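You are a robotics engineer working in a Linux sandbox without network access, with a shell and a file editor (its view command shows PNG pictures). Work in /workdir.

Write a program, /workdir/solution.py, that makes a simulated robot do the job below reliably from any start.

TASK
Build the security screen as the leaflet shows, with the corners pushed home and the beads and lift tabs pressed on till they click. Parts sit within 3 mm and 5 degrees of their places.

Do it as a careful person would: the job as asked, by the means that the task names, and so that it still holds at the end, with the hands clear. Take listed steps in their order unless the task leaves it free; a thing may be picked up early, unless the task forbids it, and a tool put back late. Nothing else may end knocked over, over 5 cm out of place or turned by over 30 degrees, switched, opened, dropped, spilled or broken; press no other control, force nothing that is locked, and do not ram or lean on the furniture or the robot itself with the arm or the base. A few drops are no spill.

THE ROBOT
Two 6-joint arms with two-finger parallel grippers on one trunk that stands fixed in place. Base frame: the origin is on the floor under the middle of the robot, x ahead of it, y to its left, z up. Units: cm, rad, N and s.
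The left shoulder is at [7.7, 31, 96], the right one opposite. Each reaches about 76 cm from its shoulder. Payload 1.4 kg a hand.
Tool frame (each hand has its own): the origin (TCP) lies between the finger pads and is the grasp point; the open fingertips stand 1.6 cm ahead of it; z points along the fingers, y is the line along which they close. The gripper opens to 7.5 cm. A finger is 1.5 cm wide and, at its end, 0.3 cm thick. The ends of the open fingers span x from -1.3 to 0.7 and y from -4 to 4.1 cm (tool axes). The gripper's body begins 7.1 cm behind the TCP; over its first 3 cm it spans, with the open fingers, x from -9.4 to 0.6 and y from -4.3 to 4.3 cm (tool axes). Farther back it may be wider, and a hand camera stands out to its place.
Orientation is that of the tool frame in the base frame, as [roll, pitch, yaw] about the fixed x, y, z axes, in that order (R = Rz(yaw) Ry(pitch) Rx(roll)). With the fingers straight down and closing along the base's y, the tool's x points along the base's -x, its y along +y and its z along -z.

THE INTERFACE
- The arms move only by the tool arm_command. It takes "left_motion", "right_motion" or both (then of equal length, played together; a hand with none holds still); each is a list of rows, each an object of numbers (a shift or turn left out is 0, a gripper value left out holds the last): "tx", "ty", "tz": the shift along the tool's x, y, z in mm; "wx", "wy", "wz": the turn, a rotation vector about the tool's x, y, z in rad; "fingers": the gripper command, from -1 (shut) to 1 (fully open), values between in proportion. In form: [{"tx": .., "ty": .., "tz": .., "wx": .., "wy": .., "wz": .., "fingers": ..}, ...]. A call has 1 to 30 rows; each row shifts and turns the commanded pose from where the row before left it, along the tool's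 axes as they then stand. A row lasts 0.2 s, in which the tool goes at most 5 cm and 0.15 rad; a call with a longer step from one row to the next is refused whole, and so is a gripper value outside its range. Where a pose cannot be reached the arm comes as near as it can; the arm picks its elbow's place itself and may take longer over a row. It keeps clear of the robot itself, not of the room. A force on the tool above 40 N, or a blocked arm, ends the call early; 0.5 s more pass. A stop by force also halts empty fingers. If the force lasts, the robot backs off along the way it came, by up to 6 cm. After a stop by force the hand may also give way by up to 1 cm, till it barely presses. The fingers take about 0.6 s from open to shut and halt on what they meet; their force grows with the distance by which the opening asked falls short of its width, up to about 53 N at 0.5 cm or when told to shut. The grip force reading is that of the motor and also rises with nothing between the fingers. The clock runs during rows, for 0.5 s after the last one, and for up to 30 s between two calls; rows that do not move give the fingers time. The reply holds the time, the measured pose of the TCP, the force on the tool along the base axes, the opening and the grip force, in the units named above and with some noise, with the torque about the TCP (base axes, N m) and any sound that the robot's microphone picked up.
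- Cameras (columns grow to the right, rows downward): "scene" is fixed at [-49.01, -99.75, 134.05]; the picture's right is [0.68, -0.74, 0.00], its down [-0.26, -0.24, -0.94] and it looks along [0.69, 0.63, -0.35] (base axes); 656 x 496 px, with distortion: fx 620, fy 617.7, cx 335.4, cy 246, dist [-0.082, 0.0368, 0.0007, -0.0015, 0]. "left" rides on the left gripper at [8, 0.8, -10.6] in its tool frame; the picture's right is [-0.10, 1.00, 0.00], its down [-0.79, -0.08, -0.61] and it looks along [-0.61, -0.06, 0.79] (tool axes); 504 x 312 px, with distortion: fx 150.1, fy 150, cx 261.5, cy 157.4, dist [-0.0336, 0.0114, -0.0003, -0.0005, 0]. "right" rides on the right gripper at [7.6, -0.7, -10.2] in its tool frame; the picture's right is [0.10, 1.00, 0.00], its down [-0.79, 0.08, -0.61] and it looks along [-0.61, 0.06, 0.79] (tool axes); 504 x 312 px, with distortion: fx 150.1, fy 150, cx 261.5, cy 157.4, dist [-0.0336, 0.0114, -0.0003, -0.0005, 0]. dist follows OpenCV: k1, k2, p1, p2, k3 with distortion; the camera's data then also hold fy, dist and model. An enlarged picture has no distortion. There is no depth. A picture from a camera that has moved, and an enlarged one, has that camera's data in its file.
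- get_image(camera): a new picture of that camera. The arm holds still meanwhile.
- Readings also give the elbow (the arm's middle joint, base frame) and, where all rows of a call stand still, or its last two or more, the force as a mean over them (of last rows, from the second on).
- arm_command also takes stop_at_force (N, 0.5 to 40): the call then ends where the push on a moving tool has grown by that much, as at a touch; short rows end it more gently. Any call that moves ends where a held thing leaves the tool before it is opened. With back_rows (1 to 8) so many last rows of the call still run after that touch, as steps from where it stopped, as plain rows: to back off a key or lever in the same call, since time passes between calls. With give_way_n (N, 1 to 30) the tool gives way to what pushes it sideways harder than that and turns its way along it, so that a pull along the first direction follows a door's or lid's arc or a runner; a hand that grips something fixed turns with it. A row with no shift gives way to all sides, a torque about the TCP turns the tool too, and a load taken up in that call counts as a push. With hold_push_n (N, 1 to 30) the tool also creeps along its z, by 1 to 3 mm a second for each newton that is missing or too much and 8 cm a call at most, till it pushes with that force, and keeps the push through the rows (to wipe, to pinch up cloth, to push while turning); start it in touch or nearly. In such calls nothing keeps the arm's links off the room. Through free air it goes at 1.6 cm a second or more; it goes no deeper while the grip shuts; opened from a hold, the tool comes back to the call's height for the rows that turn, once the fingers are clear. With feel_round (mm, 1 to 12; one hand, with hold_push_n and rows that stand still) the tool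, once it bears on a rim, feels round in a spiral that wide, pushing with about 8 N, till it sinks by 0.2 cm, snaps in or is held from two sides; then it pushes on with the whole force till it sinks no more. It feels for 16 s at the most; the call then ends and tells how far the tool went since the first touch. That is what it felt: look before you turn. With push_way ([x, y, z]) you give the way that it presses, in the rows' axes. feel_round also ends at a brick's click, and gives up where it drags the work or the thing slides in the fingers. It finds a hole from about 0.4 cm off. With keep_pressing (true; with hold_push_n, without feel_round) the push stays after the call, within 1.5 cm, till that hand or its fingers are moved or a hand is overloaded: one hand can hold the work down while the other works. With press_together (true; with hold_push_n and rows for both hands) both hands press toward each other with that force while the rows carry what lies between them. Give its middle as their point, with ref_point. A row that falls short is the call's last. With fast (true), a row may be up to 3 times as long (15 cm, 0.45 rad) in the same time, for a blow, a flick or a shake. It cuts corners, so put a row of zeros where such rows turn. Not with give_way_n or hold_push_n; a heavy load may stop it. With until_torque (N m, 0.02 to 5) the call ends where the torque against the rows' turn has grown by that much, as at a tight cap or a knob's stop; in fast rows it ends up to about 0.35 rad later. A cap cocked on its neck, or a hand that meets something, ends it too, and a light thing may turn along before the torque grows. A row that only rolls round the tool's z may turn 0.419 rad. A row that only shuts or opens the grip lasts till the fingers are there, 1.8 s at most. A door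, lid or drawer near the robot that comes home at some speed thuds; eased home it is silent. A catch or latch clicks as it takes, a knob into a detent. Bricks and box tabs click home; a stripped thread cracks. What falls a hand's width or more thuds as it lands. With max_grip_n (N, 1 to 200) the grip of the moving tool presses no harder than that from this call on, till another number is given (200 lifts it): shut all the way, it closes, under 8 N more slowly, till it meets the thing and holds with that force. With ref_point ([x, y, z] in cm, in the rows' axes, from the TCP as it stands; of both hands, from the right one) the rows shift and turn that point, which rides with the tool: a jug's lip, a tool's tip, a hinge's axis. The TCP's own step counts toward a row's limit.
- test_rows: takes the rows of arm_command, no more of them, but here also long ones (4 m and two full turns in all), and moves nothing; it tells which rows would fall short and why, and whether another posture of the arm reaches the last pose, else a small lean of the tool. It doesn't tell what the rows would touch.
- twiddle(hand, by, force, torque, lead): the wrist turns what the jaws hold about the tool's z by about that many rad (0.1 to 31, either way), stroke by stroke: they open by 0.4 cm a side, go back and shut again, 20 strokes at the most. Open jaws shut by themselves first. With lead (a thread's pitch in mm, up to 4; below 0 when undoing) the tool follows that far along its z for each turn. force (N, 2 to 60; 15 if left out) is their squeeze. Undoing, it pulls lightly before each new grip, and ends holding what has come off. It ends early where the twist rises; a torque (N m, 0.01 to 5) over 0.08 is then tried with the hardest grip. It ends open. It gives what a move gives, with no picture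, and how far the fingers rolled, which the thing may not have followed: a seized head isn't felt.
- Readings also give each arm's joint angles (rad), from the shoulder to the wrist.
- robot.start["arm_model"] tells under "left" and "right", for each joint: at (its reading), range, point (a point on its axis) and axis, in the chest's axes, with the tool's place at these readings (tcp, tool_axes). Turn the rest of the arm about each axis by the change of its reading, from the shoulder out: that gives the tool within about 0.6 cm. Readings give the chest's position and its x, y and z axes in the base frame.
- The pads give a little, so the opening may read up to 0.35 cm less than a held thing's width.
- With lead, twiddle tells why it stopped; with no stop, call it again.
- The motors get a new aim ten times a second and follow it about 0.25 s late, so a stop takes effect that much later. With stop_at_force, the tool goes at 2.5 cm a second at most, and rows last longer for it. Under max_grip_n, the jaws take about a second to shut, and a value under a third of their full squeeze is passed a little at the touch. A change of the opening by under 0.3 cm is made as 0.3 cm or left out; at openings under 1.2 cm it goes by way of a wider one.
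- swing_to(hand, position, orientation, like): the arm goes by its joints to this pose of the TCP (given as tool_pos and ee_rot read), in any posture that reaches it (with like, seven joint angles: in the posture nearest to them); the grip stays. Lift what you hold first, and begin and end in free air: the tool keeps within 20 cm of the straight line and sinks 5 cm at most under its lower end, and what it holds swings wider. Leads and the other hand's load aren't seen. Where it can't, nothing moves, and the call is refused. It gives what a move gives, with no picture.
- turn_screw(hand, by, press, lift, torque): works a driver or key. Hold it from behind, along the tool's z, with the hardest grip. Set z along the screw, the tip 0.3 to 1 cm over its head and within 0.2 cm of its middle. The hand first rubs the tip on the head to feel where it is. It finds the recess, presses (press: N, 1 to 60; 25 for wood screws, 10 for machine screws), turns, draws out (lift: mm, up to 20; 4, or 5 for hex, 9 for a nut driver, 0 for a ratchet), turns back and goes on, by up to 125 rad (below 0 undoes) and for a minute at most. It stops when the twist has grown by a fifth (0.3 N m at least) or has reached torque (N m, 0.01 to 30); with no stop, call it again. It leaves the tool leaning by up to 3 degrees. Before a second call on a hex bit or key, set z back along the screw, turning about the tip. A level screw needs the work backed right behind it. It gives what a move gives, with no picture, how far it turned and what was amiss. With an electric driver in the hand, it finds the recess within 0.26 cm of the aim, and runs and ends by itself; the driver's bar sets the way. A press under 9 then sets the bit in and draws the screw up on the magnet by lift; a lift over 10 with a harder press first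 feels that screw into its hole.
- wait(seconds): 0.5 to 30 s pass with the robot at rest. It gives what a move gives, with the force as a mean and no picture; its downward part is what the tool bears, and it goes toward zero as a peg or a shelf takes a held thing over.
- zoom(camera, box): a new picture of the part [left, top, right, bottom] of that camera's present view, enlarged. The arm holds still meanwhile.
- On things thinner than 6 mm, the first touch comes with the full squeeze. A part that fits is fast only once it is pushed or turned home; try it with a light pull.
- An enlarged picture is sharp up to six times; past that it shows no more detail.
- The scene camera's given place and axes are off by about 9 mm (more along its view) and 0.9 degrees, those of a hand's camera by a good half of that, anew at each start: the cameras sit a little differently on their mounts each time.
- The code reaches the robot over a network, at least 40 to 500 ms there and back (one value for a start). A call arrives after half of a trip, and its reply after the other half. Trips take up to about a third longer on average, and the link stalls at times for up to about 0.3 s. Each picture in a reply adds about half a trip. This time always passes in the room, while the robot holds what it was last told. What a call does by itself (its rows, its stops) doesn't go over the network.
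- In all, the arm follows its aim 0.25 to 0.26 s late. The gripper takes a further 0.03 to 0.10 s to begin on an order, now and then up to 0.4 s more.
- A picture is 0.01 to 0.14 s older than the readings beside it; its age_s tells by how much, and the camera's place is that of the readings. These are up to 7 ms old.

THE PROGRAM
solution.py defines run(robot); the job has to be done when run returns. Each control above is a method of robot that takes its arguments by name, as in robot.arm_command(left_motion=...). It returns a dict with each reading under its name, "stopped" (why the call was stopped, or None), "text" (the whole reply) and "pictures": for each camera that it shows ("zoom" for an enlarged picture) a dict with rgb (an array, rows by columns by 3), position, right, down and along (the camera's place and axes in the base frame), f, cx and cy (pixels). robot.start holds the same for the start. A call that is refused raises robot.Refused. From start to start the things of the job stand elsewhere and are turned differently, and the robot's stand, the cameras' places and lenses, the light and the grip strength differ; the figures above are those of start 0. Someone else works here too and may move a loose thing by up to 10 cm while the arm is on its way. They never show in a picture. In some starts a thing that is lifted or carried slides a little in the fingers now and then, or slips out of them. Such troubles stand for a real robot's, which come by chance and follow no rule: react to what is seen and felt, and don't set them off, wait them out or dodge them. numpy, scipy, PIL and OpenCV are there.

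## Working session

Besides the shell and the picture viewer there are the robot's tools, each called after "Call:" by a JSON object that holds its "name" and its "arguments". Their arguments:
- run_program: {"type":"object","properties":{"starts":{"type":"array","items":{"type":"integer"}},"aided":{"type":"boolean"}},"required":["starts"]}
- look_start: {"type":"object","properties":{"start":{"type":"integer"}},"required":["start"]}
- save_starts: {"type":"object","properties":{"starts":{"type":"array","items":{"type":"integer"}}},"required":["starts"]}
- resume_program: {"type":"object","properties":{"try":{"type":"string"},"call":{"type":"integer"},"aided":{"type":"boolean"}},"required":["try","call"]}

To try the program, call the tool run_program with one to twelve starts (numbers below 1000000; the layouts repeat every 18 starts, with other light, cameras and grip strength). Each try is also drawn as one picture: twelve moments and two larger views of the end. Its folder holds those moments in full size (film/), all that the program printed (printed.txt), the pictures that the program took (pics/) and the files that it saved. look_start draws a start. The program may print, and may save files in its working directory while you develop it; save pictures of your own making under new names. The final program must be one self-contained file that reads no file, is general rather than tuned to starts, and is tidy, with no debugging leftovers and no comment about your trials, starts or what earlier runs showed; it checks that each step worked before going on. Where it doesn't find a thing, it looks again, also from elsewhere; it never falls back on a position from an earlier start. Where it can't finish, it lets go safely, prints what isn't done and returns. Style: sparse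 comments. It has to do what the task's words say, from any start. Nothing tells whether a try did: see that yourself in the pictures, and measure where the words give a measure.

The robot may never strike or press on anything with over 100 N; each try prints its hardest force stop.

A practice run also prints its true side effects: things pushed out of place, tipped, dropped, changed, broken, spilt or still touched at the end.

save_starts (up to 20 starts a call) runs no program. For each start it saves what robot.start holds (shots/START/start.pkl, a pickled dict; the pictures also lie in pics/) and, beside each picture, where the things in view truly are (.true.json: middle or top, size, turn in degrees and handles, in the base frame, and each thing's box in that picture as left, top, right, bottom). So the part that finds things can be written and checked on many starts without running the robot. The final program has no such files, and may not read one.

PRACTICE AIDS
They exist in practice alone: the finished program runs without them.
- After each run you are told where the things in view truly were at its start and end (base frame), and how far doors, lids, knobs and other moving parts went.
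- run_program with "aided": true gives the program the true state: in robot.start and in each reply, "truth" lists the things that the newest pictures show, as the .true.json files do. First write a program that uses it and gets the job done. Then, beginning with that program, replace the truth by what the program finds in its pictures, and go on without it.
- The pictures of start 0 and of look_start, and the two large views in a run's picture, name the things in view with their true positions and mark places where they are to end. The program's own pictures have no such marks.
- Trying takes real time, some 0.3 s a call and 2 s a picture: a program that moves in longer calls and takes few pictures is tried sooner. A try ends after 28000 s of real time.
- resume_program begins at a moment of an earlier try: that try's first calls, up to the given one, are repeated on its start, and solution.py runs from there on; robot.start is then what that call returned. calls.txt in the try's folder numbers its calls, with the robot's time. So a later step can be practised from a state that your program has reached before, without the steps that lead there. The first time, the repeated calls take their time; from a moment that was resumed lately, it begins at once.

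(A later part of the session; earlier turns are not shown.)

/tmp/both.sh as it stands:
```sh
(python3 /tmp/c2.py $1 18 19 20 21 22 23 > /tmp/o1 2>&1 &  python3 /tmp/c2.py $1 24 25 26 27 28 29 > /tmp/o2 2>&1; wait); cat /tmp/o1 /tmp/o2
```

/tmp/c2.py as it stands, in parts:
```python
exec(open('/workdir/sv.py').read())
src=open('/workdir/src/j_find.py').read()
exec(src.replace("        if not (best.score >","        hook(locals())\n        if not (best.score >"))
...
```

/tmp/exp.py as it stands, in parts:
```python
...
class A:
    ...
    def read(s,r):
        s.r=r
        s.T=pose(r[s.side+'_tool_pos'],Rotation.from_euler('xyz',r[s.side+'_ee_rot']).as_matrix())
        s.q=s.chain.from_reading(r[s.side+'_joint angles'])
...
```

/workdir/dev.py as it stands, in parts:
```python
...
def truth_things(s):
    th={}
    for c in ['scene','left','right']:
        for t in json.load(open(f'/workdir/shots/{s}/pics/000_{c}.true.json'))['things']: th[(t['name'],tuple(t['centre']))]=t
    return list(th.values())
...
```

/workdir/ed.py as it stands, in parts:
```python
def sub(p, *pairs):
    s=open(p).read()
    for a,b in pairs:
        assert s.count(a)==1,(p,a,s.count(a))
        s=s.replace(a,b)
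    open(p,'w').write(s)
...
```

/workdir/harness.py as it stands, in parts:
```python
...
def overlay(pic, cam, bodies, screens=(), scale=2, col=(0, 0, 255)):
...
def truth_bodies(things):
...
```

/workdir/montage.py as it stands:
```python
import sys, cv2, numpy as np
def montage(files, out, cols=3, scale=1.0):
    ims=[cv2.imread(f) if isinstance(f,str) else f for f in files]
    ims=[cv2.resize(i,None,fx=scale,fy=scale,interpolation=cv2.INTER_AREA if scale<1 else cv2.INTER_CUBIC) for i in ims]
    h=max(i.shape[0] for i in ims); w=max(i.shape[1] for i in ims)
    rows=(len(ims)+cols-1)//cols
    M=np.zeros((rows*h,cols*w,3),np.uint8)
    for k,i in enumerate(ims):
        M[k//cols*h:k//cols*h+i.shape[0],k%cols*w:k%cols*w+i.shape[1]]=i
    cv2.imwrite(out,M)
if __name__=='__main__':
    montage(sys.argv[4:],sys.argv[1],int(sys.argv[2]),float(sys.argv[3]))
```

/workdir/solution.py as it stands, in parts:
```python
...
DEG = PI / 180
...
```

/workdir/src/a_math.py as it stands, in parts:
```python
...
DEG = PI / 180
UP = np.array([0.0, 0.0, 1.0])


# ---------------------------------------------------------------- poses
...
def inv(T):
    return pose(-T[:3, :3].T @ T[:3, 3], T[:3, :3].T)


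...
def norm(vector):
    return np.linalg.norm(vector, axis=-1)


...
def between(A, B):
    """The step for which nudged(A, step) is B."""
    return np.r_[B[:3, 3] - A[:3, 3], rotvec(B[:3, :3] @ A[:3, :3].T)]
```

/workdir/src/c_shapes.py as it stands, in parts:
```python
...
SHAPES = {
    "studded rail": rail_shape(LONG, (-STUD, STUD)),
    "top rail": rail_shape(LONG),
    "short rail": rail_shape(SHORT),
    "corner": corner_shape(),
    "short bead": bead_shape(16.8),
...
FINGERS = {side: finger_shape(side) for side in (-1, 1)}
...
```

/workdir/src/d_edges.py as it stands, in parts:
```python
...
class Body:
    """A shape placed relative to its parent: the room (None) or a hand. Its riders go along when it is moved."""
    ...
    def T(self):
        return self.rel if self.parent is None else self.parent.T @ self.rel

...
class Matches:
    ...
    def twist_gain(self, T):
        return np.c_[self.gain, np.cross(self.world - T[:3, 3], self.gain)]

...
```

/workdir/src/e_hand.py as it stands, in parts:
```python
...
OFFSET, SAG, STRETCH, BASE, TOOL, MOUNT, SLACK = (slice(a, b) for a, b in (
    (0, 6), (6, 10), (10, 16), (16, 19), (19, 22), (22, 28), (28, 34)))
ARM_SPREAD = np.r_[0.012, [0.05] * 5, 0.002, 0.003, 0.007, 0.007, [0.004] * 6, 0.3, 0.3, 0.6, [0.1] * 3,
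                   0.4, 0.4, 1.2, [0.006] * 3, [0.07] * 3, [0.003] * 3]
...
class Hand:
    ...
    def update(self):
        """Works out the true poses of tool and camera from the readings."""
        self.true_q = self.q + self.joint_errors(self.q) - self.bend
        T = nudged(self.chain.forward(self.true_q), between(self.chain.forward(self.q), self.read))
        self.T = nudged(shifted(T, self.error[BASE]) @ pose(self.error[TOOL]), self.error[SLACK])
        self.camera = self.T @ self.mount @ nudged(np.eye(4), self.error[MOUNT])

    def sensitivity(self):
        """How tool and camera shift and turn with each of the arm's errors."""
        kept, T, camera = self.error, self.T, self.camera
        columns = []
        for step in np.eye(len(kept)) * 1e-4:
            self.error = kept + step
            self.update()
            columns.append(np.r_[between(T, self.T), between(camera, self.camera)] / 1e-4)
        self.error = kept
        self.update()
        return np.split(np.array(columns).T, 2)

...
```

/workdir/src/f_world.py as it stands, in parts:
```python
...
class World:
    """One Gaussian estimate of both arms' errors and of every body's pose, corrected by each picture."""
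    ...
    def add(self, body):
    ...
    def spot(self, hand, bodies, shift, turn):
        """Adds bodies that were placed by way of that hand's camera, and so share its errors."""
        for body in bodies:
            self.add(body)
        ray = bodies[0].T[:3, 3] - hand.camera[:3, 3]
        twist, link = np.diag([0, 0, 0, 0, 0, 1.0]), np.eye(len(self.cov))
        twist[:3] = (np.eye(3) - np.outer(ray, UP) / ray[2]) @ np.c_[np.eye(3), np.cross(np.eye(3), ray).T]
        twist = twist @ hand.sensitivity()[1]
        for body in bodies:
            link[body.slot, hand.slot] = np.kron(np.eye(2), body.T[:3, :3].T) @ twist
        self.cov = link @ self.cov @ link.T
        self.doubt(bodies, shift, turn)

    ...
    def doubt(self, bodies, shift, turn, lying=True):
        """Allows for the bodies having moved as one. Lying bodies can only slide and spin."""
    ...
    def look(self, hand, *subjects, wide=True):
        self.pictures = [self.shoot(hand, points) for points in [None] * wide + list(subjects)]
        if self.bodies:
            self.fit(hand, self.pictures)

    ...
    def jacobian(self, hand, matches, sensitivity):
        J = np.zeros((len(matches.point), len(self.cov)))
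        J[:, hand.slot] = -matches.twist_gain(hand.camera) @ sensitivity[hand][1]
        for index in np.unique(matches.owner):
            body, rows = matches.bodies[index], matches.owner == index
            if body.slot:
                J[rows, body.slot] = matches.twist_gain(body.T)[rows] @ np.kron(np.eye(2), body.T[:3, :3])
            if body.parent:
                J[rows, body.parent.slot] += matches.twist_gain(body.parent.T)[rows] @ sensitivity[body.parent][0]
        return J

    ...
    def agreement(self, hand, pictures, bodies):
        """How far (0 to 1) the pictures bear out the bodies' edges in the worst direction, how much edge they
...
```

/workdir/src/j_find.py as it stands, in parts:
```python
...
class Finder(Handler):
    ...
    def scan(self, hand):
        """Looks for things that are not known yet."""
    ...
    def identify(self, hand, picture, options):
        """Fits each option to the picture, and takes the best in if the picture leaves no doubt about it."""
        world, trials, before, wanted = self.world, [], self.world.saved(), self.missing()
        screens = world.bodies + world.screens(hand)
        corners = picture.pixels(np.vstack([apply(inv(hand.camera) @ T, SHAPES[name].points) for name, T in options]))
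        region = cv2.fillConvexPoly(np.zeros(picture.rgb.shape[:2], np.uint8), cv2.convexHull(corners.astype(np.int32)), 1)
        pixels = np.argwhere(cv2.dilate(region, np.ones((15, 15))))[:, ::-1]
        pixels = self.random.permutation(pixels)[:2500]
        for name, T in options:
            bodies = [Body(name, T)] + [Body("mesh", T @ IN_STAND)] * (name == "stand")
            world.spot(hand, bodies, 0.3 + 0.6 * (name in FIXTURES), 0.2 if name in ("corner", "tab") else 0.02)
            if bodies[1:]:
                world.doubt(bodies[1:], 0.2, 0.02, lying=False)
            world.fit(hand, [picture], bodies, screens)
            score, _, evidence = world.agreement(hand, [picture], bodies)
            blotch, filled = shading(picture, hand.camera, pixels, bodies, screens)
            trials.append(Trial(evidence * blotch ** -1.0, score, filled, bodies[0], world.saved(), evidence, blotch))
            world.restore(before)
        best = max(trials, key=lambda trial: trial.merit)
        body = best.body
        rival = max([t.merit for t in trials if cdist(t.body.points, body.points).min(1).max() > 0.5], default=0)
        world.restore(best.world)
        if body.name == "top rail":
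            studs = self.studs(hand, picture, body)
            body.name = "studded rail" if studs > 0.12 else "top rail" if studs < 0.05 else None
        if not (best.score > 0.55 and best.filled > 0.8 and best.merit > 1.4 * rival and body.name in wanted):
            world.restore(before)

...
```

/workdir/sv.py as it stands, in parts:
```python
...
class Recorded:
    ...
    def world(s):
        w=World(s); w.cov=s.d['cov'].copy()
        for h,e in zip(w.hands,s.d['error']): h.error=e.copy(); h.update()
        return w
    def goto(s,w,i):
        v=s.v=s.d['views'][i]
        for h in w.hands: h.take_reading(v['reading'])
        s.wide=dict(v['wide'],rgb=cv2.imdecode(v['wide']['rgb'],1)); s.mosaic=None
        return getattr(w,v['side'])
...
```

```bash
cd /workdir && cat dev.py mock.py ed.py; ls /tmp/*.py tools; ls runs | tail -20; df -h /workdir | tail -1; du -sh runs
```

```text
import glob,os
os.environ['OPENBLAS_NUM_THREADS']='1'
import cv2; cv2.setNumThreads(1)
OFFLINE=True
for _f in sorted(glob.glob('/workdir/src/*.py'))+['/workdir/harness.py']: exec(compile(open(_f).read(),_f,'exec'))
import json,sys,pickle,time
from montage import montage
def truth_things(s):
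    th={}
    for c in ['scene','left','right']:
        for t in json.load(open(f'/workdir/shots/{s}/pics/000_{c}.true.json'))['things']: th[(t['name'],tuple(t['centre']))]=t
    return list(th.values())
class Fake:
    def __init__(s,n): s.start=pickle.load(open(f'/workdir/shots/{n}/start.pkl','rb'))
def records(run):
    f=open(glob.glob(f'/workdir/runs/{run}*/rec.pkl')[0],'rb'); out=[]
    while True:
        try: out.append(pickle.load(f))
        except Exception: return out
def decoded(r):
    return dict(r,pictures={c:dict(p,rgb=cv2.imdecode(p['rgb'],1)) for c,p in r['pictures'].items()})
COL={WHITE:(230,230,230),GREY:(140,140,140),BLACK:(20,20,20),BROWN:(30,70,140),BLUE:(220,90,30),WOOD:(70,150,200),MESH:(60,60,60),UNKNOWN:(200,100,200)}
def topview(bodies,k=6,hands=(),label=''):
    im=np.full((int(75*k),int(140*k),3),(85,120,80),np.uint8)
    px=lambda p:(np.c_[70-p[:,1],85-p[:,0]]*k).astype(np.int32)
    for v in range(10,90,10): cv2.line(im,*map(tuple,px(np.array([[v,-70],[v,70]])).tolist()),(100,135,95)); cv2.putText(im,str(v),(0,int((85-v)*k)),0,0.35,(255,255,255))
    for v in range(-60,70,10): cv2.line(im,*map(tuple,px(np.array([[10,v],[85,v]])).tolist()),(100,135,95)); cv2.putText(im,str(v),(int((70-v)*k),10),0,0.35,(255,255,255))
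    for b in sorted(bodies,key=lambda b:b.points[:,2].max()):
        for s in b.shape.solids:
            h=cv2.convexHull(px(apply(b.T,s.points))); cv2.fillPoly(im,[h],COL[b.paint]); cv2.polylines(im,[h],True,(0,0,0))
    for h in hands:
        for b in arm_balls(h,h.true_q[None],h.T[None])[0]: cv2.circle(im,tuple(px(b[None])[0].tolist()),int(b[3]*k),(0,200,255))
    cv2.putText(im,label,(30,30),0,0.6,(255,255,255))
    return im
"""Kinematic stand-in for planning tests: no pictures, no contacts."""
exec(open('/workdir/dev.py').read())
class Mock:
    Refused=RuntimeError
    def __init__(s,start):
        s.start=s.last=start; s.T={}; s.w={'left':7.5,'right':7.5}; s.stop=0
        s.ch={k:Chain(start['arm_model'][k],np.array(start['chest position'])) for k in s.w}
        for k in s.w: s.T[k]=pose(start[k+'_tool_pos'],Rotation.from_euler('xyz',start[k+'_ee_rot']).as_matrix())
    def arm_command(s,**a):
        r=dict(stopped=None,text=''); Rec.n+=1
        for k in s.w:
            for row in a.get(k+'_motion',[]):
                t,v=np.array([row['tx'],row['ty'],row['tz']])/10,np.array([row['wx'],row['wy'],row['wz']])
                assert norm(t)<=5 and norm(v)<=0.15,(t,v)
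                s.T[k]=s.T[k]@pose(t,rot(v)); Rec.t+=0.2
                if s.ch[k].inverse(s.T[k])[1]<0: log('OUT OF REACH',s.ch[k].inverse(s.T[k]))
                if 'fingers' in row: s.w[k]=(row['fingers']+1)*3.75 or s.stop
            q=np.zeros(7); c=s.ch[k]; q[c.used]=(c.inverse(s.T[k])[0]-c.zero)*c.sign
            r.update({k+'_tool_pos':s.T[k][:3,3],k+'_ee_rot':Rotation.from_matrix(s.T[k][:3,:3]).as_euler('xyz'),k+'_joint angles':q,k+'_width':s.w[k]})
        Rec.t+=0.8
        return r
def _look(self,hand,*a,wide=True,**k): self.pictures=[]; Mock.pics+=len(a)+wide
Mock.pics=0
World.look=_look
World.agreement=lambda *a,**k:(1,10,1)
World.refit=lambda *a:None
_close=Handler.close_on
def _c(self,hand,body,width,*a,**k): self.world.robot.stop=width-0.08; return _close(self,hand,body,width,*a,**k)
Handler.close_on=_c
exec(open('/workdir/exp/trace.py').read())
Hand.settle=lambda s,T,*a,**k:(s.line(T),0)[1]
def make(n,fence):
    r=Mock(Fake(n).start); w=World(r)
    for b in truth_bodies(truth_things(n))+[Body('fence',flat(*fence,-PI/2,74))]: w.add(b)
    return Job(w)
Hand.bear_down=lambda s,f,d:s.line(raised(s.T,TOP+0.45-apply(s.T,(0,0,TIP))[2]))
def sub(p, *pairs):
    s=open(p).read()
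    for a,b in pairs:
        assert s.count(a)==1,(p,a,s.count(a))
        s=s.replace(a,b)
    open(p,'w').write(s)
def cut(p,a,b,new):
    s=open(p).read(); i=s.index(a); j=s.index(b,i) if b else len(s)
    open(p,'w').write(s[:i]+new+s[j:])
/tmp/a.py
/tmp/c1.py
/tmp/c2.py
/tmp/c3.py
/tmp/exp.py
/tmp/g.py
/tmp/geo.py
/tmp/k.py
/tmp/lag.py
/tmp/lag2.py
/tmp/m.py
/tmp/m1.py
/tmp/m2.py
/tmp/mos.py
/tmp/ov.py
/tmp/reach.py
/tmp/resume.py
/tmp/run1.py
/tmp/run2.py

tools:
c2.py
m.py
m2.py
016_start4
017_start4
018_start4
019_start4
020_start4
021_start4
022_start4
023_start4
024_start18
024_start19
024_start20
024_start21
024_start22
024_start23
024_start24
024_start25
024_start26
024_start27
024_start28
024_start29
/dev/vda        252G  5.2G   77G   7% /
3.6G	runs
```

View /workdir/start0/pics/000_scene.png

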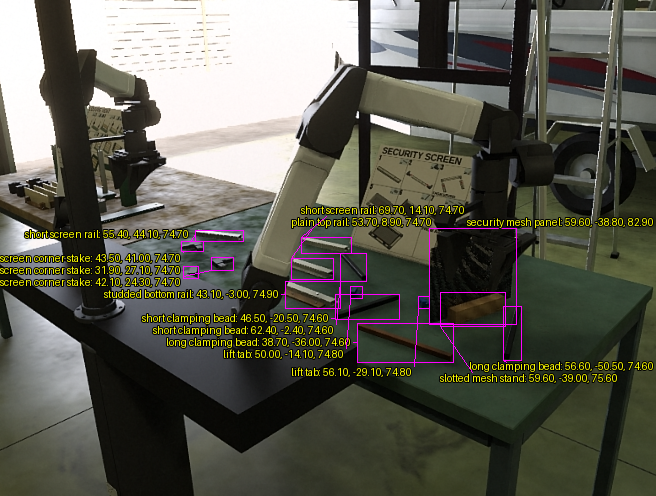

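```bash
cd /workdir && cat > /tmp/p.py <<'E'
exec(open('ed.py').read())
sub('src/j_find.py',("evidence * blotch ** -1.0","evidence / blotch ** 2"),
("""            body.name = "studded rail" if studs > 0.12 else "top rail" if studs < 0.05 else None
""","""            body.name = "studded rail" if studs > 0.2 else "top rail" if studs < 0.08 else None
            body.shape = SHAPES[body.name or "top rail"]
"""))
E
python3 /tmp/p.py; python3 /tmp/c2.py -v 29
```

```text
   view 8 studded rail [40.89 14.84] ok n 8 score 0.54 fill 0.97 merit 112.3 rival 27.2 studs 0.85
   view 8 corner [29.04 13.53] ok n 3 score 0.45 fill 0.98 merit 162.4 rival 21.3 
   view 8 stand [34.39 -8.7 ] FALSE n 2 score 0.40 fill 0.80 merit 10.8 rival -44.8 
   view 8 stand [ 41.15 -31.45] FALSE n 3 score 0.54 fill 0.68 merit 78.8 rival 8.6 
   view 8 tab [ 32.79 -14.37] FALSE n 14 score 0.74 fill 1.00 merit 273.6 rival 173.2 
   view 9 stand [ 39.79 -37.03] FALSE n 2 score 0.62 fill 1.00 merit 160.7 rival 7.7 
   view 11 leaflet [81.35 -2.49] ? n 1 score 0.26 fill 0.98 merit 8.2 rival 0.0 
   view 11 top rail [54.85 -7.16] ok n 2 score 0.40 fill 1.00 merit 21.5 rival -3.7 studs -0.01
   view 12 top rail [55.19 -8.66] ok n 2 score 0.30 fill 0.96 merit 29.6 rival 20.8 studs -0.00
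   view 12 corner [ 18.16 -15.92] FALSE n 2 score 0.19 fill 0.95 merit 0.8 rival -5.4 
   view 12 brown bead [ 49.04 -27.88] ok n 2 score 0.60 fill 0.98 merit 121.5 rival 7.3 
   view 12 black bead [ 43.96 -32.01] ok n 1 score 0.45 fill 0.99 merit 86.5 rival 0.0 
   view 12 short bead [ 42.4  -19.54] ok n 3 score 0.81 fill 1.00 merit 115.3 rival 56.7 
   view 13 leaflet [82.24 -0.97] ? n 1 score 0.25 fill 1.00 merit 8.7 rival 0.0 
   view 13 short rail [58.74 29.35] ok n 6 score 0.50 fill 0.95 merit 76.0 rival 34.5 
   view 13 top rail [56.97 -5.95] ok n 2 score 0.77 fill 1.00 merit 223.2 rival 24.6 studs -0.00
   view 13 tab [52.26  8.38] ok n 14 score 0.72 fill 1.00 merit 307.8 rival 56.3 
   view 14 leaflet [85.89 -2.23] ? n 1 score 0.31 fill 0.98 merit 18.2 rival 0.0 
   view 14 corner [34.06 11.3 ] ok n 1 score 0.72 fill 0.99 merit 348.7 rival 0.0 
   view 14 corner [36.41 20.01] ok n 2 score 0.69 fill 0.97 merit 243.4 rival 4.5 
   view 14 corner [ 79.63 -12.44] FALSE n 2 score 0.27 fill 0.19 merit 18.3 rival -12.3 
   view 14 fence [40.12  0.3 ] ? n 1 score 0.86 fill 1.00 merit 133.3 rival 0.0 
   view 15 leaflet [64.91 -6.28] ? n 1 score 0.50 fill 0.59 merit 6.1 rival 0.0 
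   view 0 short rail [59.75 32.8 ] ok n 6 score 0.65 fill 1.00 merit 276.6 rival 99.9 
   view 1 corner [30.91 67.77] FALSE n 2 score 0.07 fill 0.01 merit -737.8 rival -966.4 
   view 1 corner [41.72 35.11] ok n 1 score 0.73 fill 1.00 merit 214.1 rival 0.0 
   view 2 short rail [63.9  47.16] ok n 6 score 0.76 fill 1.00 merit 287.2 rival 95.6 
   view 2 corner [51.2  49.77] ok n 1 score 0.72 fill 1.00 merit 429.0 rival 0.0 
   view 3 leaflet [67.15 10.66] ? n 1 score 0.09 fill 0.57 merit -7.0 rival 0.0 
   view 3 studded rail [43.5 14.1] ok n 2 score 0.79 fill 1.00 merit 513.2 rival 47.1 studs 0.70
   view 4 leaflet [64.91 13.98] ? n 1 score 0.03 fill 0.60 merit -20.0 rival 0.0 
   view 5 leaflet [86.14 -0.48] ? n 1 score 0.52 fill 0.99 merit 22.9 rival 0.0 
   view 6 leaflet [66.72  9.53] ? n 1 score 0.03 fill 0.55 merit -19.8 rival 0.0 
   view 7 leaflet [64.43 13.  ] ? n 1 score 0.21 fill 0.91 merit 0.4 rival 0.0 
29 missing ['short bead', 'black bead', 'leaflet'] done None pics 41 t 14 err 0.7 [('tab', np.float64(1.4)), ('stand', np.float64(1.4)), ('mesh', np.float64(1.4))] [(39.8, 1.5, 90)]
```

```bash
cd /workdir && ls -t /tmp/id/29_* | head -40 | tr '\n' ' '; python3 montage.py v/a.jpg 3 1 "/tmp/id/29_8_studded rail_ok.jpg" /tmp/id/29_8_corner_ok.jpg /tmp/id/29_8_tab_FALSE.jpg /tmp/id/29_9_stand_FALSE.jpg "/tmp/id/29_11_top rail_ok.jpg" "/tmp/id/29_12_top rail_ok.jpg"
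```

```text
/tmp/id/29_7_leaflet_?.jpg /tmp/id/29_6_leaflet_?.jpg /tmp/id/29_5_leaflet_?.jpg /tmp/id/29_4_leaflet_?.jpg /tmp/id/29_3_studded rail_ok.jpg /tmp/id/29_3_leaflet_?.jpg /tmp/id/29_2_corner_ok.jpg /tmp/id/29_2_short rail_ok.jpg /tmp/id/29_1_corner_ok.jpg /tmp/id/29_1_corner_FALSE.jpg /tmp/id/29_0_short rail_ok.jpg /tmp/id/29_15_leaflet_?.jpg /tmp/id/29_14_fence_?.jpg /tmp/id/29_14_corner_FALSE.jpg /tmp/id/29_14_corner_ok.jpg /tmp/id/29_14_leaflet_?.jpg /tmp/id/29_13_tab_ok.jpg /tmp/id/29_13_top rail_ok.jpg /tmp/id/29_13_short rail_ok.jpg /tmp/id/29_13_leaflet_?.jpg /tmp/id/29_12_short bead_ok.jpg /tmp/id/29_12_black bead_ok.jpg /tmp/id/29_12_brown bead_ok.jpg /tmp/id/29_12_corner_FALSE.jpg /tmp/id/29_12_top rail_ok.jpg /tmp/id/29_11_top rail_ok.jpg /tmp/id/29_11_leaflet_?.jpg /tmp/id/29_9_stand_FALSE.jpg /tmp/id/29_8_tab_FALSE.jpg /tmp/id/29_8_stand_FALSE.jpg /tmp/id/29_8_corner_ok.jpg /tmp/id/29_8_studded rail_ok.jpg /tmp/id/29_15_tab_ok.jpg /tmp/id/29_15_corner_ok.jpg /tmp/id/29_14_tab_ok.jpg /tmp/id/29_14_top rail_ok.jpg /tmp/id/29_12_top rail_FALSE.jpg /tmp/id/29_9_short bead_ok.jpg /tmp/id/29_8_tab_ok.jpg /tmp/id/29_8_short bead_ok.jpg 
```

View /workdir/v/a.jpg

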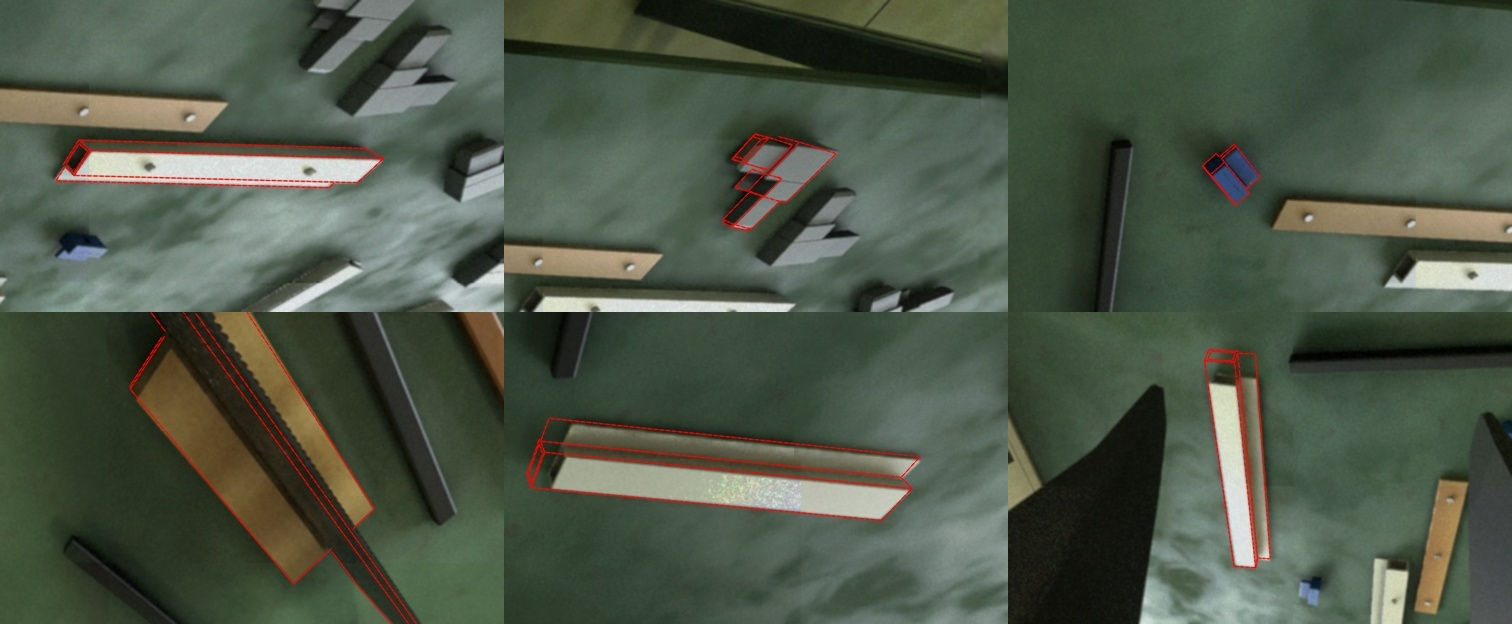

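```bash
cd /workdir && cat > /tmp/d1.py <<'E'
exec(open('/workdir/sv.py').read())
n=int(sys.argv[1])
r=Recorded(n); w=r.world(); f=Finder(w)
def show(tag,h):
    s=np.sqrt(np.diag(w.cov))[h.slot]
    print(tag,'off',h.error[OFFSET]/DEG,'+-',s[OFFSET]/DEG,'base',h.error[BASE],'mount',h.error[MOUNT]*[1,1,1,57,57,57],'sag',h.error[SAG]/ARM_SPREAD[SAG])
show('init',w.right)
for i in range(8,16):
    h=r.goto(w,i); f.scan(h); show(i,h); print('   ',[b.name for b in w.bodies])
w=r.world()
for b in truth_bodies(truth_things(n%18)): w.doubt([w.add(b)],0.05,0.005)
for k in range(2):
  for i in range(8,16):
    h=r.goto(w,i); w.look(h); w.look(h); show(i,h); print('   %.2f'%w.agreement(h,w.pictures,w.bodies)[0])
E
python3 /tmp/d1.py 29
```

```text
init off [ 0.05  1.91  1.91  1.91  2.82 -0.89] +- [0.67 2.47 2.47 2.47 1.66 1.41] base [0. 0. 0.] mount [ 0.17  0.58  0.45 -0.17  0.04  0.39] sag [ 0.18  0.2  -0.   -0.  ]
8 off [ 0.02 -1.16 -0.35  4.95  3.08 -0.16] +- [0.67 2.18 2.23 1.85 1.22 1.36] base [-0.01  0.01  0.53] mount [ 0.16  0.58  0.44 -0.19  0.03  0.38] sag [ 0.   -0.06 -0.   -0.  ]
    ['tab']
9 off [ 0.   -0.72 -0.6   5.41  3.45 -0.46] +- [0.67 1.88 2.18 1.4  0.78 1.32] base [-0.01  0.01  0.6 ] mount [ 0.17  0.58  0.44 -0.18  0.02  0.39] sag [ 0.3  -0.07  0.04 -0.  ]
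    ['tab', 'stand', 'mesh']
10 off [ 0.43  0.55 -1.8   4.94  3.62  1.73] +- [0.63 1.72 2.04 1.39 0.74 0.72] base [-0.01  0.01  0.72] mount [ 0.18  0.59  0.44 -0.16 -0.03  0.4 ] sag [ 0.33 -0.23 -0.01  0.05]
    ['tab', 'stand', 'mesh']
11 off [ 0.26  2.48 -3.35  4.    2.55  0.84] +- [0.62 1.33 1.79 1.34 0.56 0.46] base [-0.03  0.01  0.84] mount [ 0.16  0.58  0.43 -0.2   0.02  0.37] sag [ 0.41 -0.54 -0.32 -0.12]
    ['tab', 'stand', 'mesh']
12 off [ 0.27  2.69 -3.54  3.78  2.35  0.77] +- [0.62 1.24 1.7  1.28 0.48 0.4 ] base [-0.03  0.01  0.84] mount [ 0.17  0.59  0.43 -0.14 -0.02  0.37] sag [ 0.2  -0.42 -0.11 -0.17]
    ['tab', 'stand', 'mesh', 'brown bead', 'short bead']
13 off [ 0.09  1.49 -0.47  1.87  1.91  1.3 ] +- [0.61 1.19 1.61 1.24 0.42 0.35] base [-0.04 -0.02  0.25] mount [0.14 0.67 0.43 0.19 0.06 0.39] sag [-1.28 -1.37 -1.42 -0.08]
    ['tab', 'stand', 'mesh', 'brown bead', 'short bead', 'top rail', 'tab']
14 off [-0.01  1.38 -0.57  1.64  1.33  1.05] +- [0.58 1.15 1.49 1.13 0.28 0.3 ] base [-0.03 -0.03  0.12] mount [0.13 0.65 0.42 0.1  0.12 0.39] sag [-1.51 -0.93 -0.98  0.05]
    ['tab', 'stand', 'mesh', 'brown bead', 'short bead', 'top rail', 'tab', 'corner', 'corner', 'fence']
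15 off [-0.22  0.05 -0.92  1.22  1.34  0.71] +- [0.58 1.06 1.42 1.06 0.22 0.27] base [-0.02 -0.04  0.12] mount [0.08 0.65 0.42 0.12 0.31 0.4 ] sag [-0.17 -0.63 -0.34  0.18]
    ['tab', 'stand', 'mesh', 'brown bead', 'short bead', 'top rail', 'tab', 'corner', 'corner', 'fence']
8 off [ 0.99 -1.17  0.26  4.79  2.43 -0.59] +- [0.49 1.08 1.48 1.16 0.27 0.58] base [-0.07  0.34  0.42] mount [ 0.16  0.58  0.44 -0.2   0.04  0.35] sag [ 0.03 -0.   -0.02 -0.01]
   0.26
9 off [ 1.39 -2.12  0.66  5.16  2.35 -0.11] +- [0.39 0.91 1.42 1.11 0.25 0.46] base [0.24 0.26 0.31] mount [ 0.17  0.61  0.43 -0.06  0.    0.36] sag [0.17 0.1  0.2  0.07]
   0.14
10 off [ 0.93 -2.28  0.79  5.19  2.3  -0.59] +- [0.25 0.91 1.38 1.11 0.25 0.34] base [0.39 0.4  0.28] mount [ 0.17  0.61  0.43 -0.05 -0.01  0.35] sag [ 0.05  0.17  0.43 -0.04]
   0.15
11 off [ 0.78 -2.37  0.7   5.37  2.03 -0.74] +- [0.23 0.9  1.37 1.08 0.23 0.31] base [0.39 0.31 0.04] mount [ 0.17  0.6   0.43 -0.12  0.    0.35] sag [-0.09  0.19  0.42  0.04]
   0.14
12 off [ 0.78 -2.24  0.59  5.35  1.86 -0.81] +- [0.22 0.88 1.37 1.04 0.18 0.29] base [0.39 0.32 0.08] mount [ 0.21  0.57  0.42 -0.25 -0.16  0.32] sag [-0.26  0.37  0.6  -0.06]
   0.14
13 off [ 0.69 -2.49  0.66  5.36  1.86 -0.91] +- [0.2  0.86 1.35 1.03 0.18 0.27] base [0.5  0.33 0.05] mount [ 0.21  0.56  0.42 -0.29 -0.16  0.32] sag [-0.19  0.53  0.81 -0.15]
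   0.15
14 off [ 0.7  -2.37  0.49  5.26  1.92 -0.89] +- [0.19 0.84 1.34 1.01 0.17 0.26] base [0.46 0.36 0.11] mount [ 0.21  0.56  0.42 -0.29 -0.17  0.31] sag [-0.28  0.72  0.92 -0.11]
   0.18
15 off [ 0.63 -2.29  0.36  5.28  1.88 -0.99] +- [0.18 0.8  1.31 0.99 0.16 0.25] base [0.41 0.4  0.07] mount [ 0.21  0.58  0.42 -0.23 -0.17  0.31] sag [-0.32  0.7   0.92 -0.13]
   0.21
8 off [ 0.69 -2.49  0.41  5.15  1.93 -1.03] +- [0.17 0.75 1.29 0.98 0.16 0.25] base [0.32 0.39 0.11] mount [ 0.21  0.58  0.42 -0.23 -0.18  0.31] sag [-0.07  0.68  0.85 -0.13]
   0.28
9 off [ 0.68 -2.57  0.49  5.12  1.89 -1.03] +- [0.16 0.74 1.29 0.97 0.15 0.25] base [0.37 0.39 0.13] mount [ 0.21  0.58  0.42 -0.19 -0.19  0.31] sag [-0.04  0.69  0.82 -0.13]
   0.15
10 off [ 0.68 -2.57  0.47  5.11  1.89 -1.03] +- [0.15 0.74 1.29 0.97 0.15 0.24] base [0.37 0.39 0.13] mount [ 0.21  0.58  0.42 -0.19 -0.19  0.31] sag [-0.04  0.72  0.86 -0.12]
   0.14
11 off [ 0.64 -2.52  0.33  5.18  1.84 -1.05] +- [0.15 0.74 1.28 0.97 0.15 0.24] base [0.35 0.39 0.08] mount [ 0.21  0.58  0.42 -0.22 -0.16  0.32] sag [-0.09  0.78  0.77 -0.07]
   0.14
12 off [ 0.63 -2.48  0.33  5.19  1.75 -1.08] +- [0.15 0.73 1.28 0.97 0.14 0.24] base [0.35 0.37 0.09] mount [ 0.22  0.57  0.42 -0.25 -0.24  0.3 ] sag [-0.11  0.78  0.78 -0.1 ]
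   0.14
13 off [ 0.6  -2.53  0.29  5.19  1.75 -1.11] +- [0.14 0.73 1.28 0.96 0.14 0.23] base [0.36 0.38 0.08] mount [ 0.23  0.57  0.42 -0.26 -0.24  0.3 ] sag [-0.08  0.87  0.76 -0.15]
   0.16
14 off [ 0.61 -2.51  0.26  5.12  1.78 -1.1 ] +- [0.14 0.72 1.27 0.95 0.13 0.23] base [0.35 0.39 0.12] mount [ 0.23  0.57  0.42 -0.25 -0.25  0.3 ] sag [-0.09  0.94  0.78 -0.12]
   0.18
15 off [ 0.58 -2.48  0.16  5.15  1.76 -1.15] +- [0.14 0.7  1.26 0.94 0.13 0.23] base [0.33 0.4  0.09] mount [ 0.23  0.58  0.42 -0.22 -0.25  0.3 ] sag [-0.1   0.95  0.78 -0.13]
   0.22
```

```bash
cd /workdir && cat > /tmp/d2.py <<'E'
exec(open('/workdir/sv.py').read())
n=int(sys.argv[1])
r=Recorded(n); w=r.world()
for t in sorted(r.d['things'],key=lambda t:(t['name'],t['centre'])): print(t['name'],t['centre'],t['yaw'], [ (u['centre'],u['yaw']) for u in truth_things(n%18) if u['name']==t['name'] and norm(np.array(u['centre'])-t['centre'])<4])
print(r.start['chest position'],r.start['chest axes'])
for b in truth_bodies(r.d['things']): w.doubt([w.add(b)],0.05,0.005)
ims=[]
for i in range(8,14):
    h=r.goto(w,i); w.look(h); w.look(h); print('   %.2f'%w.agreement(h,w.pictures,w.bodies)[0])
    fingers = [Body("finger", cover.rel, FINGERS[s], h) for s, cover in zip((-1, 1), h.covers)]
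    ims.append(overlay(w.pictures[0],h.camera,w.bodies+fingers,scale=1.5))
cv2.imwrite('v/a.jpg',np.vstack([np.hstack(ims[k:k+2]) for k in (0,2,4)]))
E
python3 /tmp/d2.py 29
```

```text
lift tab [37.5, -12.1, 74.8] -126.0 [([37.5, -12.1, 74.8], -126.0)]
lift tab [52.1, 9.7, 74.8] 85.0 [([52.1, 9.7, 74.8], 85.0)]
long clamping bead [47.2, -30.9, 74.6] 0.0 [([47.2, -30.9, 74.6], 0.0)]
long clamping bead [51.7, -26.3, 74.6] 8.0 [([51.7, -26.3, 74.6], 8.0)]
plain top rail [57.5, -4.5, 74.7] 89.0 [([57.5, -4.5, 74.7], 89.0)]
screen corner stake [33.9, 12.9, 74.7] -92.0 [([33.9, 12.9, 74.7], -92.0)]
screen corner stake [36.1, 21.8, 74.7] 100.0 [([36.1, 21.8, 74.7], 100.0)]
screen corner stake [41.8, 35.8, 74.7] 137.0 [([41.8, 35.8, 74.7], 137.0)]
screen corner stake [51.5, 50.3, 74.7] 102.0 [([51.5, 50.3, 74.7], 102.0)]
security mesh panel [45.3, -37.3, 82.9] 2.0 [([45.3, -37.3, 82.9], 2.0)]
short clamping bead [44.6, -18.3, 74.6] 9.0 [([44.6, -18.3, 74.6], 9.0)]
short clamping bead [48.9, -48.3, 74.6] -177.0 [([48.9, -48.3, 74.6], -177.0)]
short screen rail [59.8, 33.9, 74.7] -14.0 [([59.8, 33.9, 74.7], -14.0)]
short screen rail [64.2, 47.6, 74.7] -40.0 [([64.2, 47.6, 74.7], -40.0)]
slotted mesh stand [45.3, -37.5, 75.6] -88.0 [([45.3, -37.5, 75.6], -88.0)]
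studded bottom rail [44.1, 14.7, 74.9] -89.0 [([44.1, 14.7, 74.9], -89.0)]
[-0.0, 0.01, 96.0] [[1.0, -0.0002, 0.0], [0.0002, 1.0, 0.0], [0.0, 0.0, 1.0]]
   0.26
   0.14
   0.15
   0.14
   0.14
   0.15
```

View /workdir/v/a.jpg

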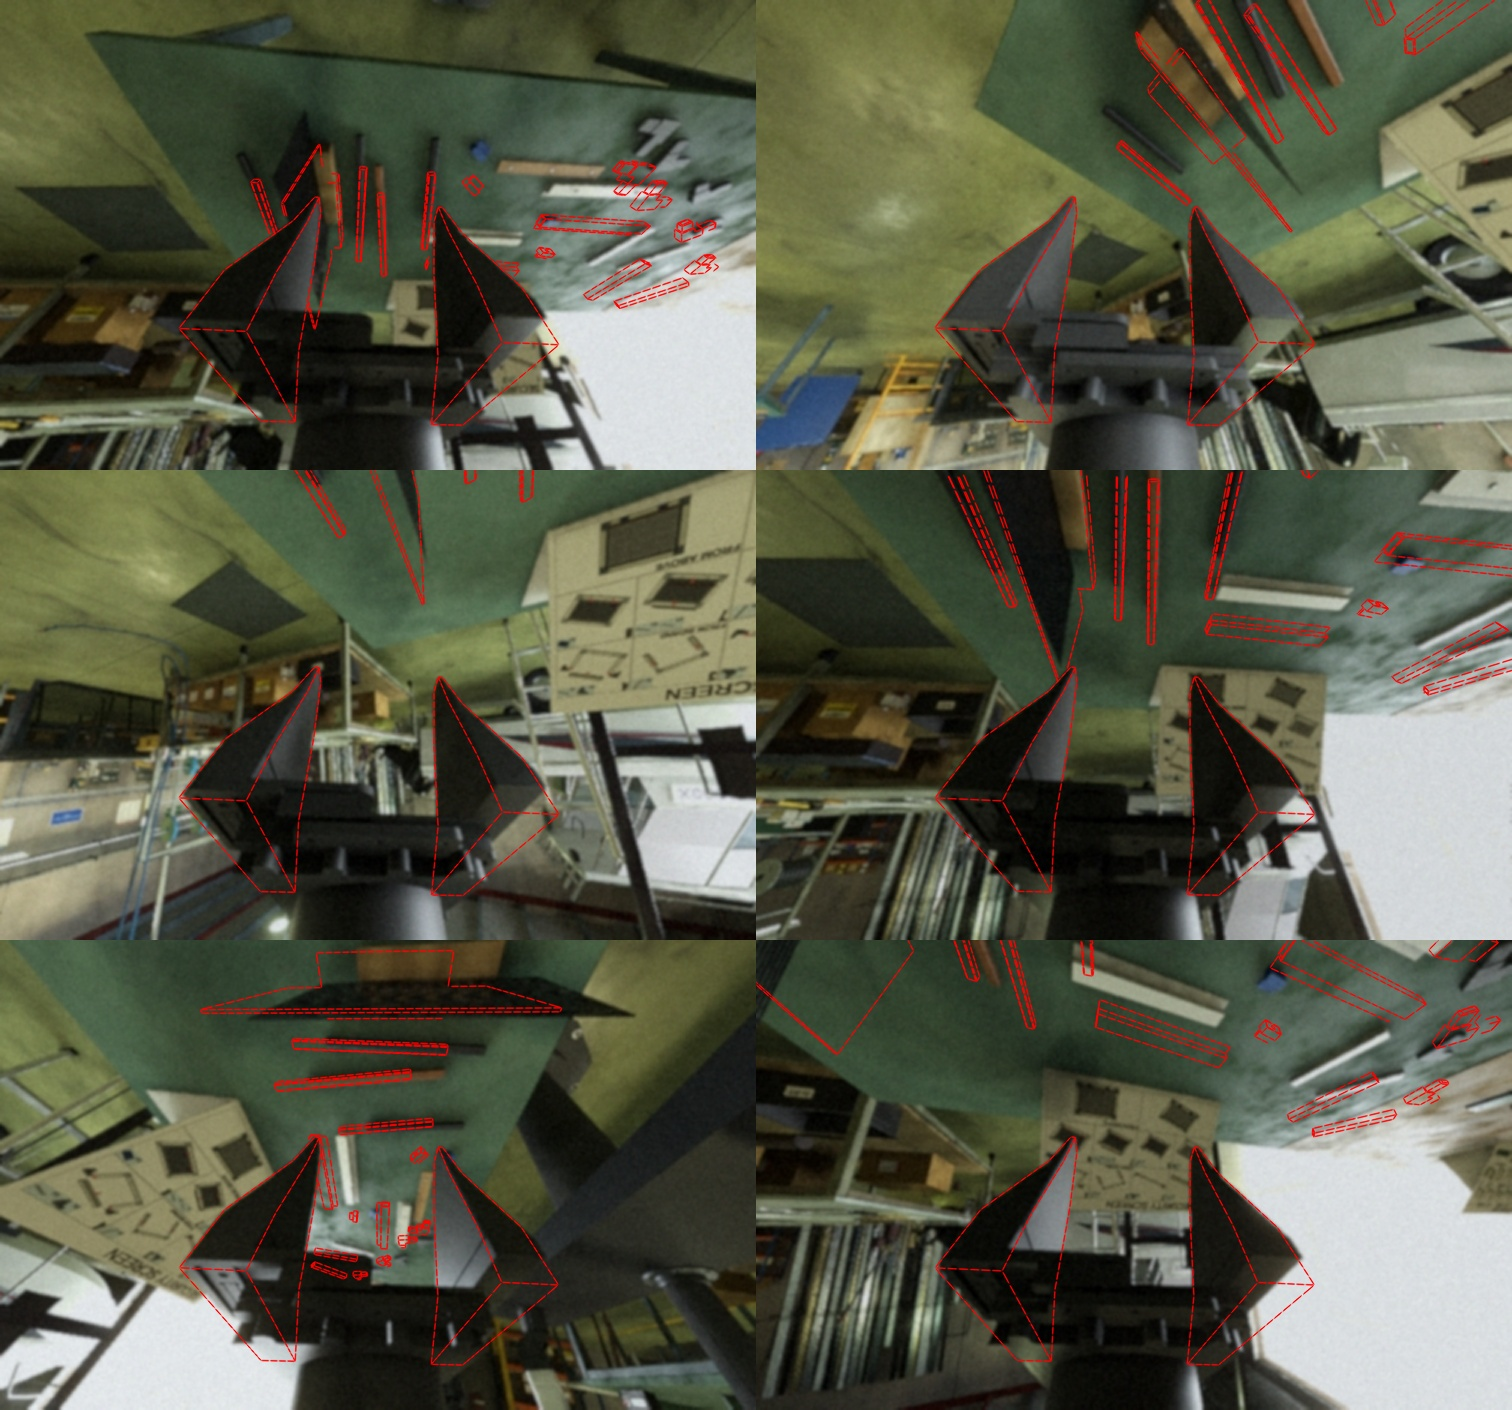

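```bash
cd /workdir && cat > /tmp/p.py <<'E'
exec(open('ed.py').read())
sub('src/e_hand.py',('''"""How tool and camera shift and turn with each of the arm's errors."""''','''"""How tool and camera shift, and turn about the base frame's origin, with each of the arm's errors."""'''),
("columns.append(np.r_[between(T, self.T), between(camera, self.camera)] / 1e-4)","columns.append(np.r_[between(ORIGIN, self.T @ inv(T)), between(ORIGIN, self.camera @ inv(camera))] / 1e-6)"),
("for step in np.eye(len(kept)) * 1e-4:","for step in np.eye(len(kept)) * 1e-6:"))
sub('src/a_math.py',("UP = np.array([0.0, 0.0, 1.0])\n","UP = np.array([0.0, 0.0, 1.0])\nORIGIN = np.eye(4)\n"))
sub('src/f_world.py',("np.cross(np.eye(3), ray).T]\n","np.cross(np.eye(3), bodies[0].T[:3, 3]).T]\n"),
("-matches.twist_gain(hand.camera) @","-matches.twist_gain(ORIGIN) @"),("matches.twist_gain(body.parent.T)[rows]","matches.twist_gain(ORIGIN)[rows]"))
sub('sv.py',("""        w=World(s); w.cov=s.d['cov'].copy()
        for h,e in zip(w.hands,s.d['error']): h.error=e.copy(); h.update()
""","""        w=World(s)
        for h,e in zip(w.hands,s.d['error']):
            k=np.arange(68)[h.slot][MOUNT]; w.cov[np.ix_(k,k)]=s.d['cov'][np.ix_(k,k)]; h.error[MOUNT]=e[MOUNT]; h.update()
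"""))
E
python3 /tmp/p.py; bash /tmp/both.sh
```

```text
18 missing [] done 10 pics 34 t 12 err 1.2 [] [(39.8, -2.6, -88), (85.3, -9.1, 4)]
19 missing [] done 14 pics 37 t 13 err 0.8 [] [(40.5, 6.3, 89), (87.4, 13.6, -6)]
20 missing [] done 9 pics 35 t 14 err 1.5 [] [(35.2, 3.1, -89), (75.7, -2.2, 2)]
21 missing [] done 13 pics 39 t 14 err 1.4 [('stand', np.float64(2.5)), ('mesh', np.float64(2.5))] [(34.0, 6.1, -91), (78.9, -1.1, 5)]
22 missing ['black bead'] done None pics 32 t 11 err 1.3 [('mesh', np.float64(2.2)), ('short bead', np.float64(2.6)), ('top rail', np.float64(2.1))] [(35.4, -0.4, 88), (82.5, -6.5, 6)]
23 missing [] done 12 pics 34 t 11 err 1.2 [('stand', np.float64(2.3)), ('mesh', np.float64(2.0)), ('short bead', np.float64(2.0)), ('brown bead', np.float64(3.4)), ('black bead', np.float64(2.8))] [(34.1, 11.8, 89), (78.6, 14.1, 4)]
   view 8 tab [39.12  4.27] WRONG n 14 score 0.56 fill 0.96 merit 50.2 rival 37.5 
24 missing [] done 11 pics 33 t 11 err 0.8 [('short rail', np.float64(1.6))] [(35.4, -8.5, 89), (81.3, -14.5, -7)]
25 missing [] done 13 pics 38 t 13 err 0.8 [] [(39.8, 2.7, 90), (84.0, -6.5, 8)]
   view 8 None [44.37  3.22] FALSE n 2 score 0.55 fill 0.85 merit 17.5 rival -12.4 studs 0.14
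26 missing ['brown bead'] done None pics 36 t 13 err 1.4 [] [(39.4, -8.6, 89), (83.4, 1.4, -8)]
   view 8 tab [35.32 12.44] FALSE n 16 score 0.52 fill 0.98 merit 133.6 rival 38.9 
   view 13 black bead [ 50.16 -14.08] FALSE n 3 score 0.53 fill 0.90 merit 94.9 rival 94.6 
27 missing ['short bead'] done None pics 45 t 15 err 1.5 [] [(33.9, 12.1, 90), (79.5, 8.4, 1)]
28 missing [] done 13 pics 40 t 15 err 1.1 [('stand', np.float64(1.9)), ('mesh', np.float64(1.9)), ('brown bead', np.float64(2.8)), ('black bead', np.float64(2.1))] [(39.4, -3.4, 89), (83.7, -2.0, 3)]
29 missing ['short bead', 'black bead'] done None pics 33 t 12 err 0.7 [] [(40.4, 2.5, 91), (87.3, 1.7, 0)]
```

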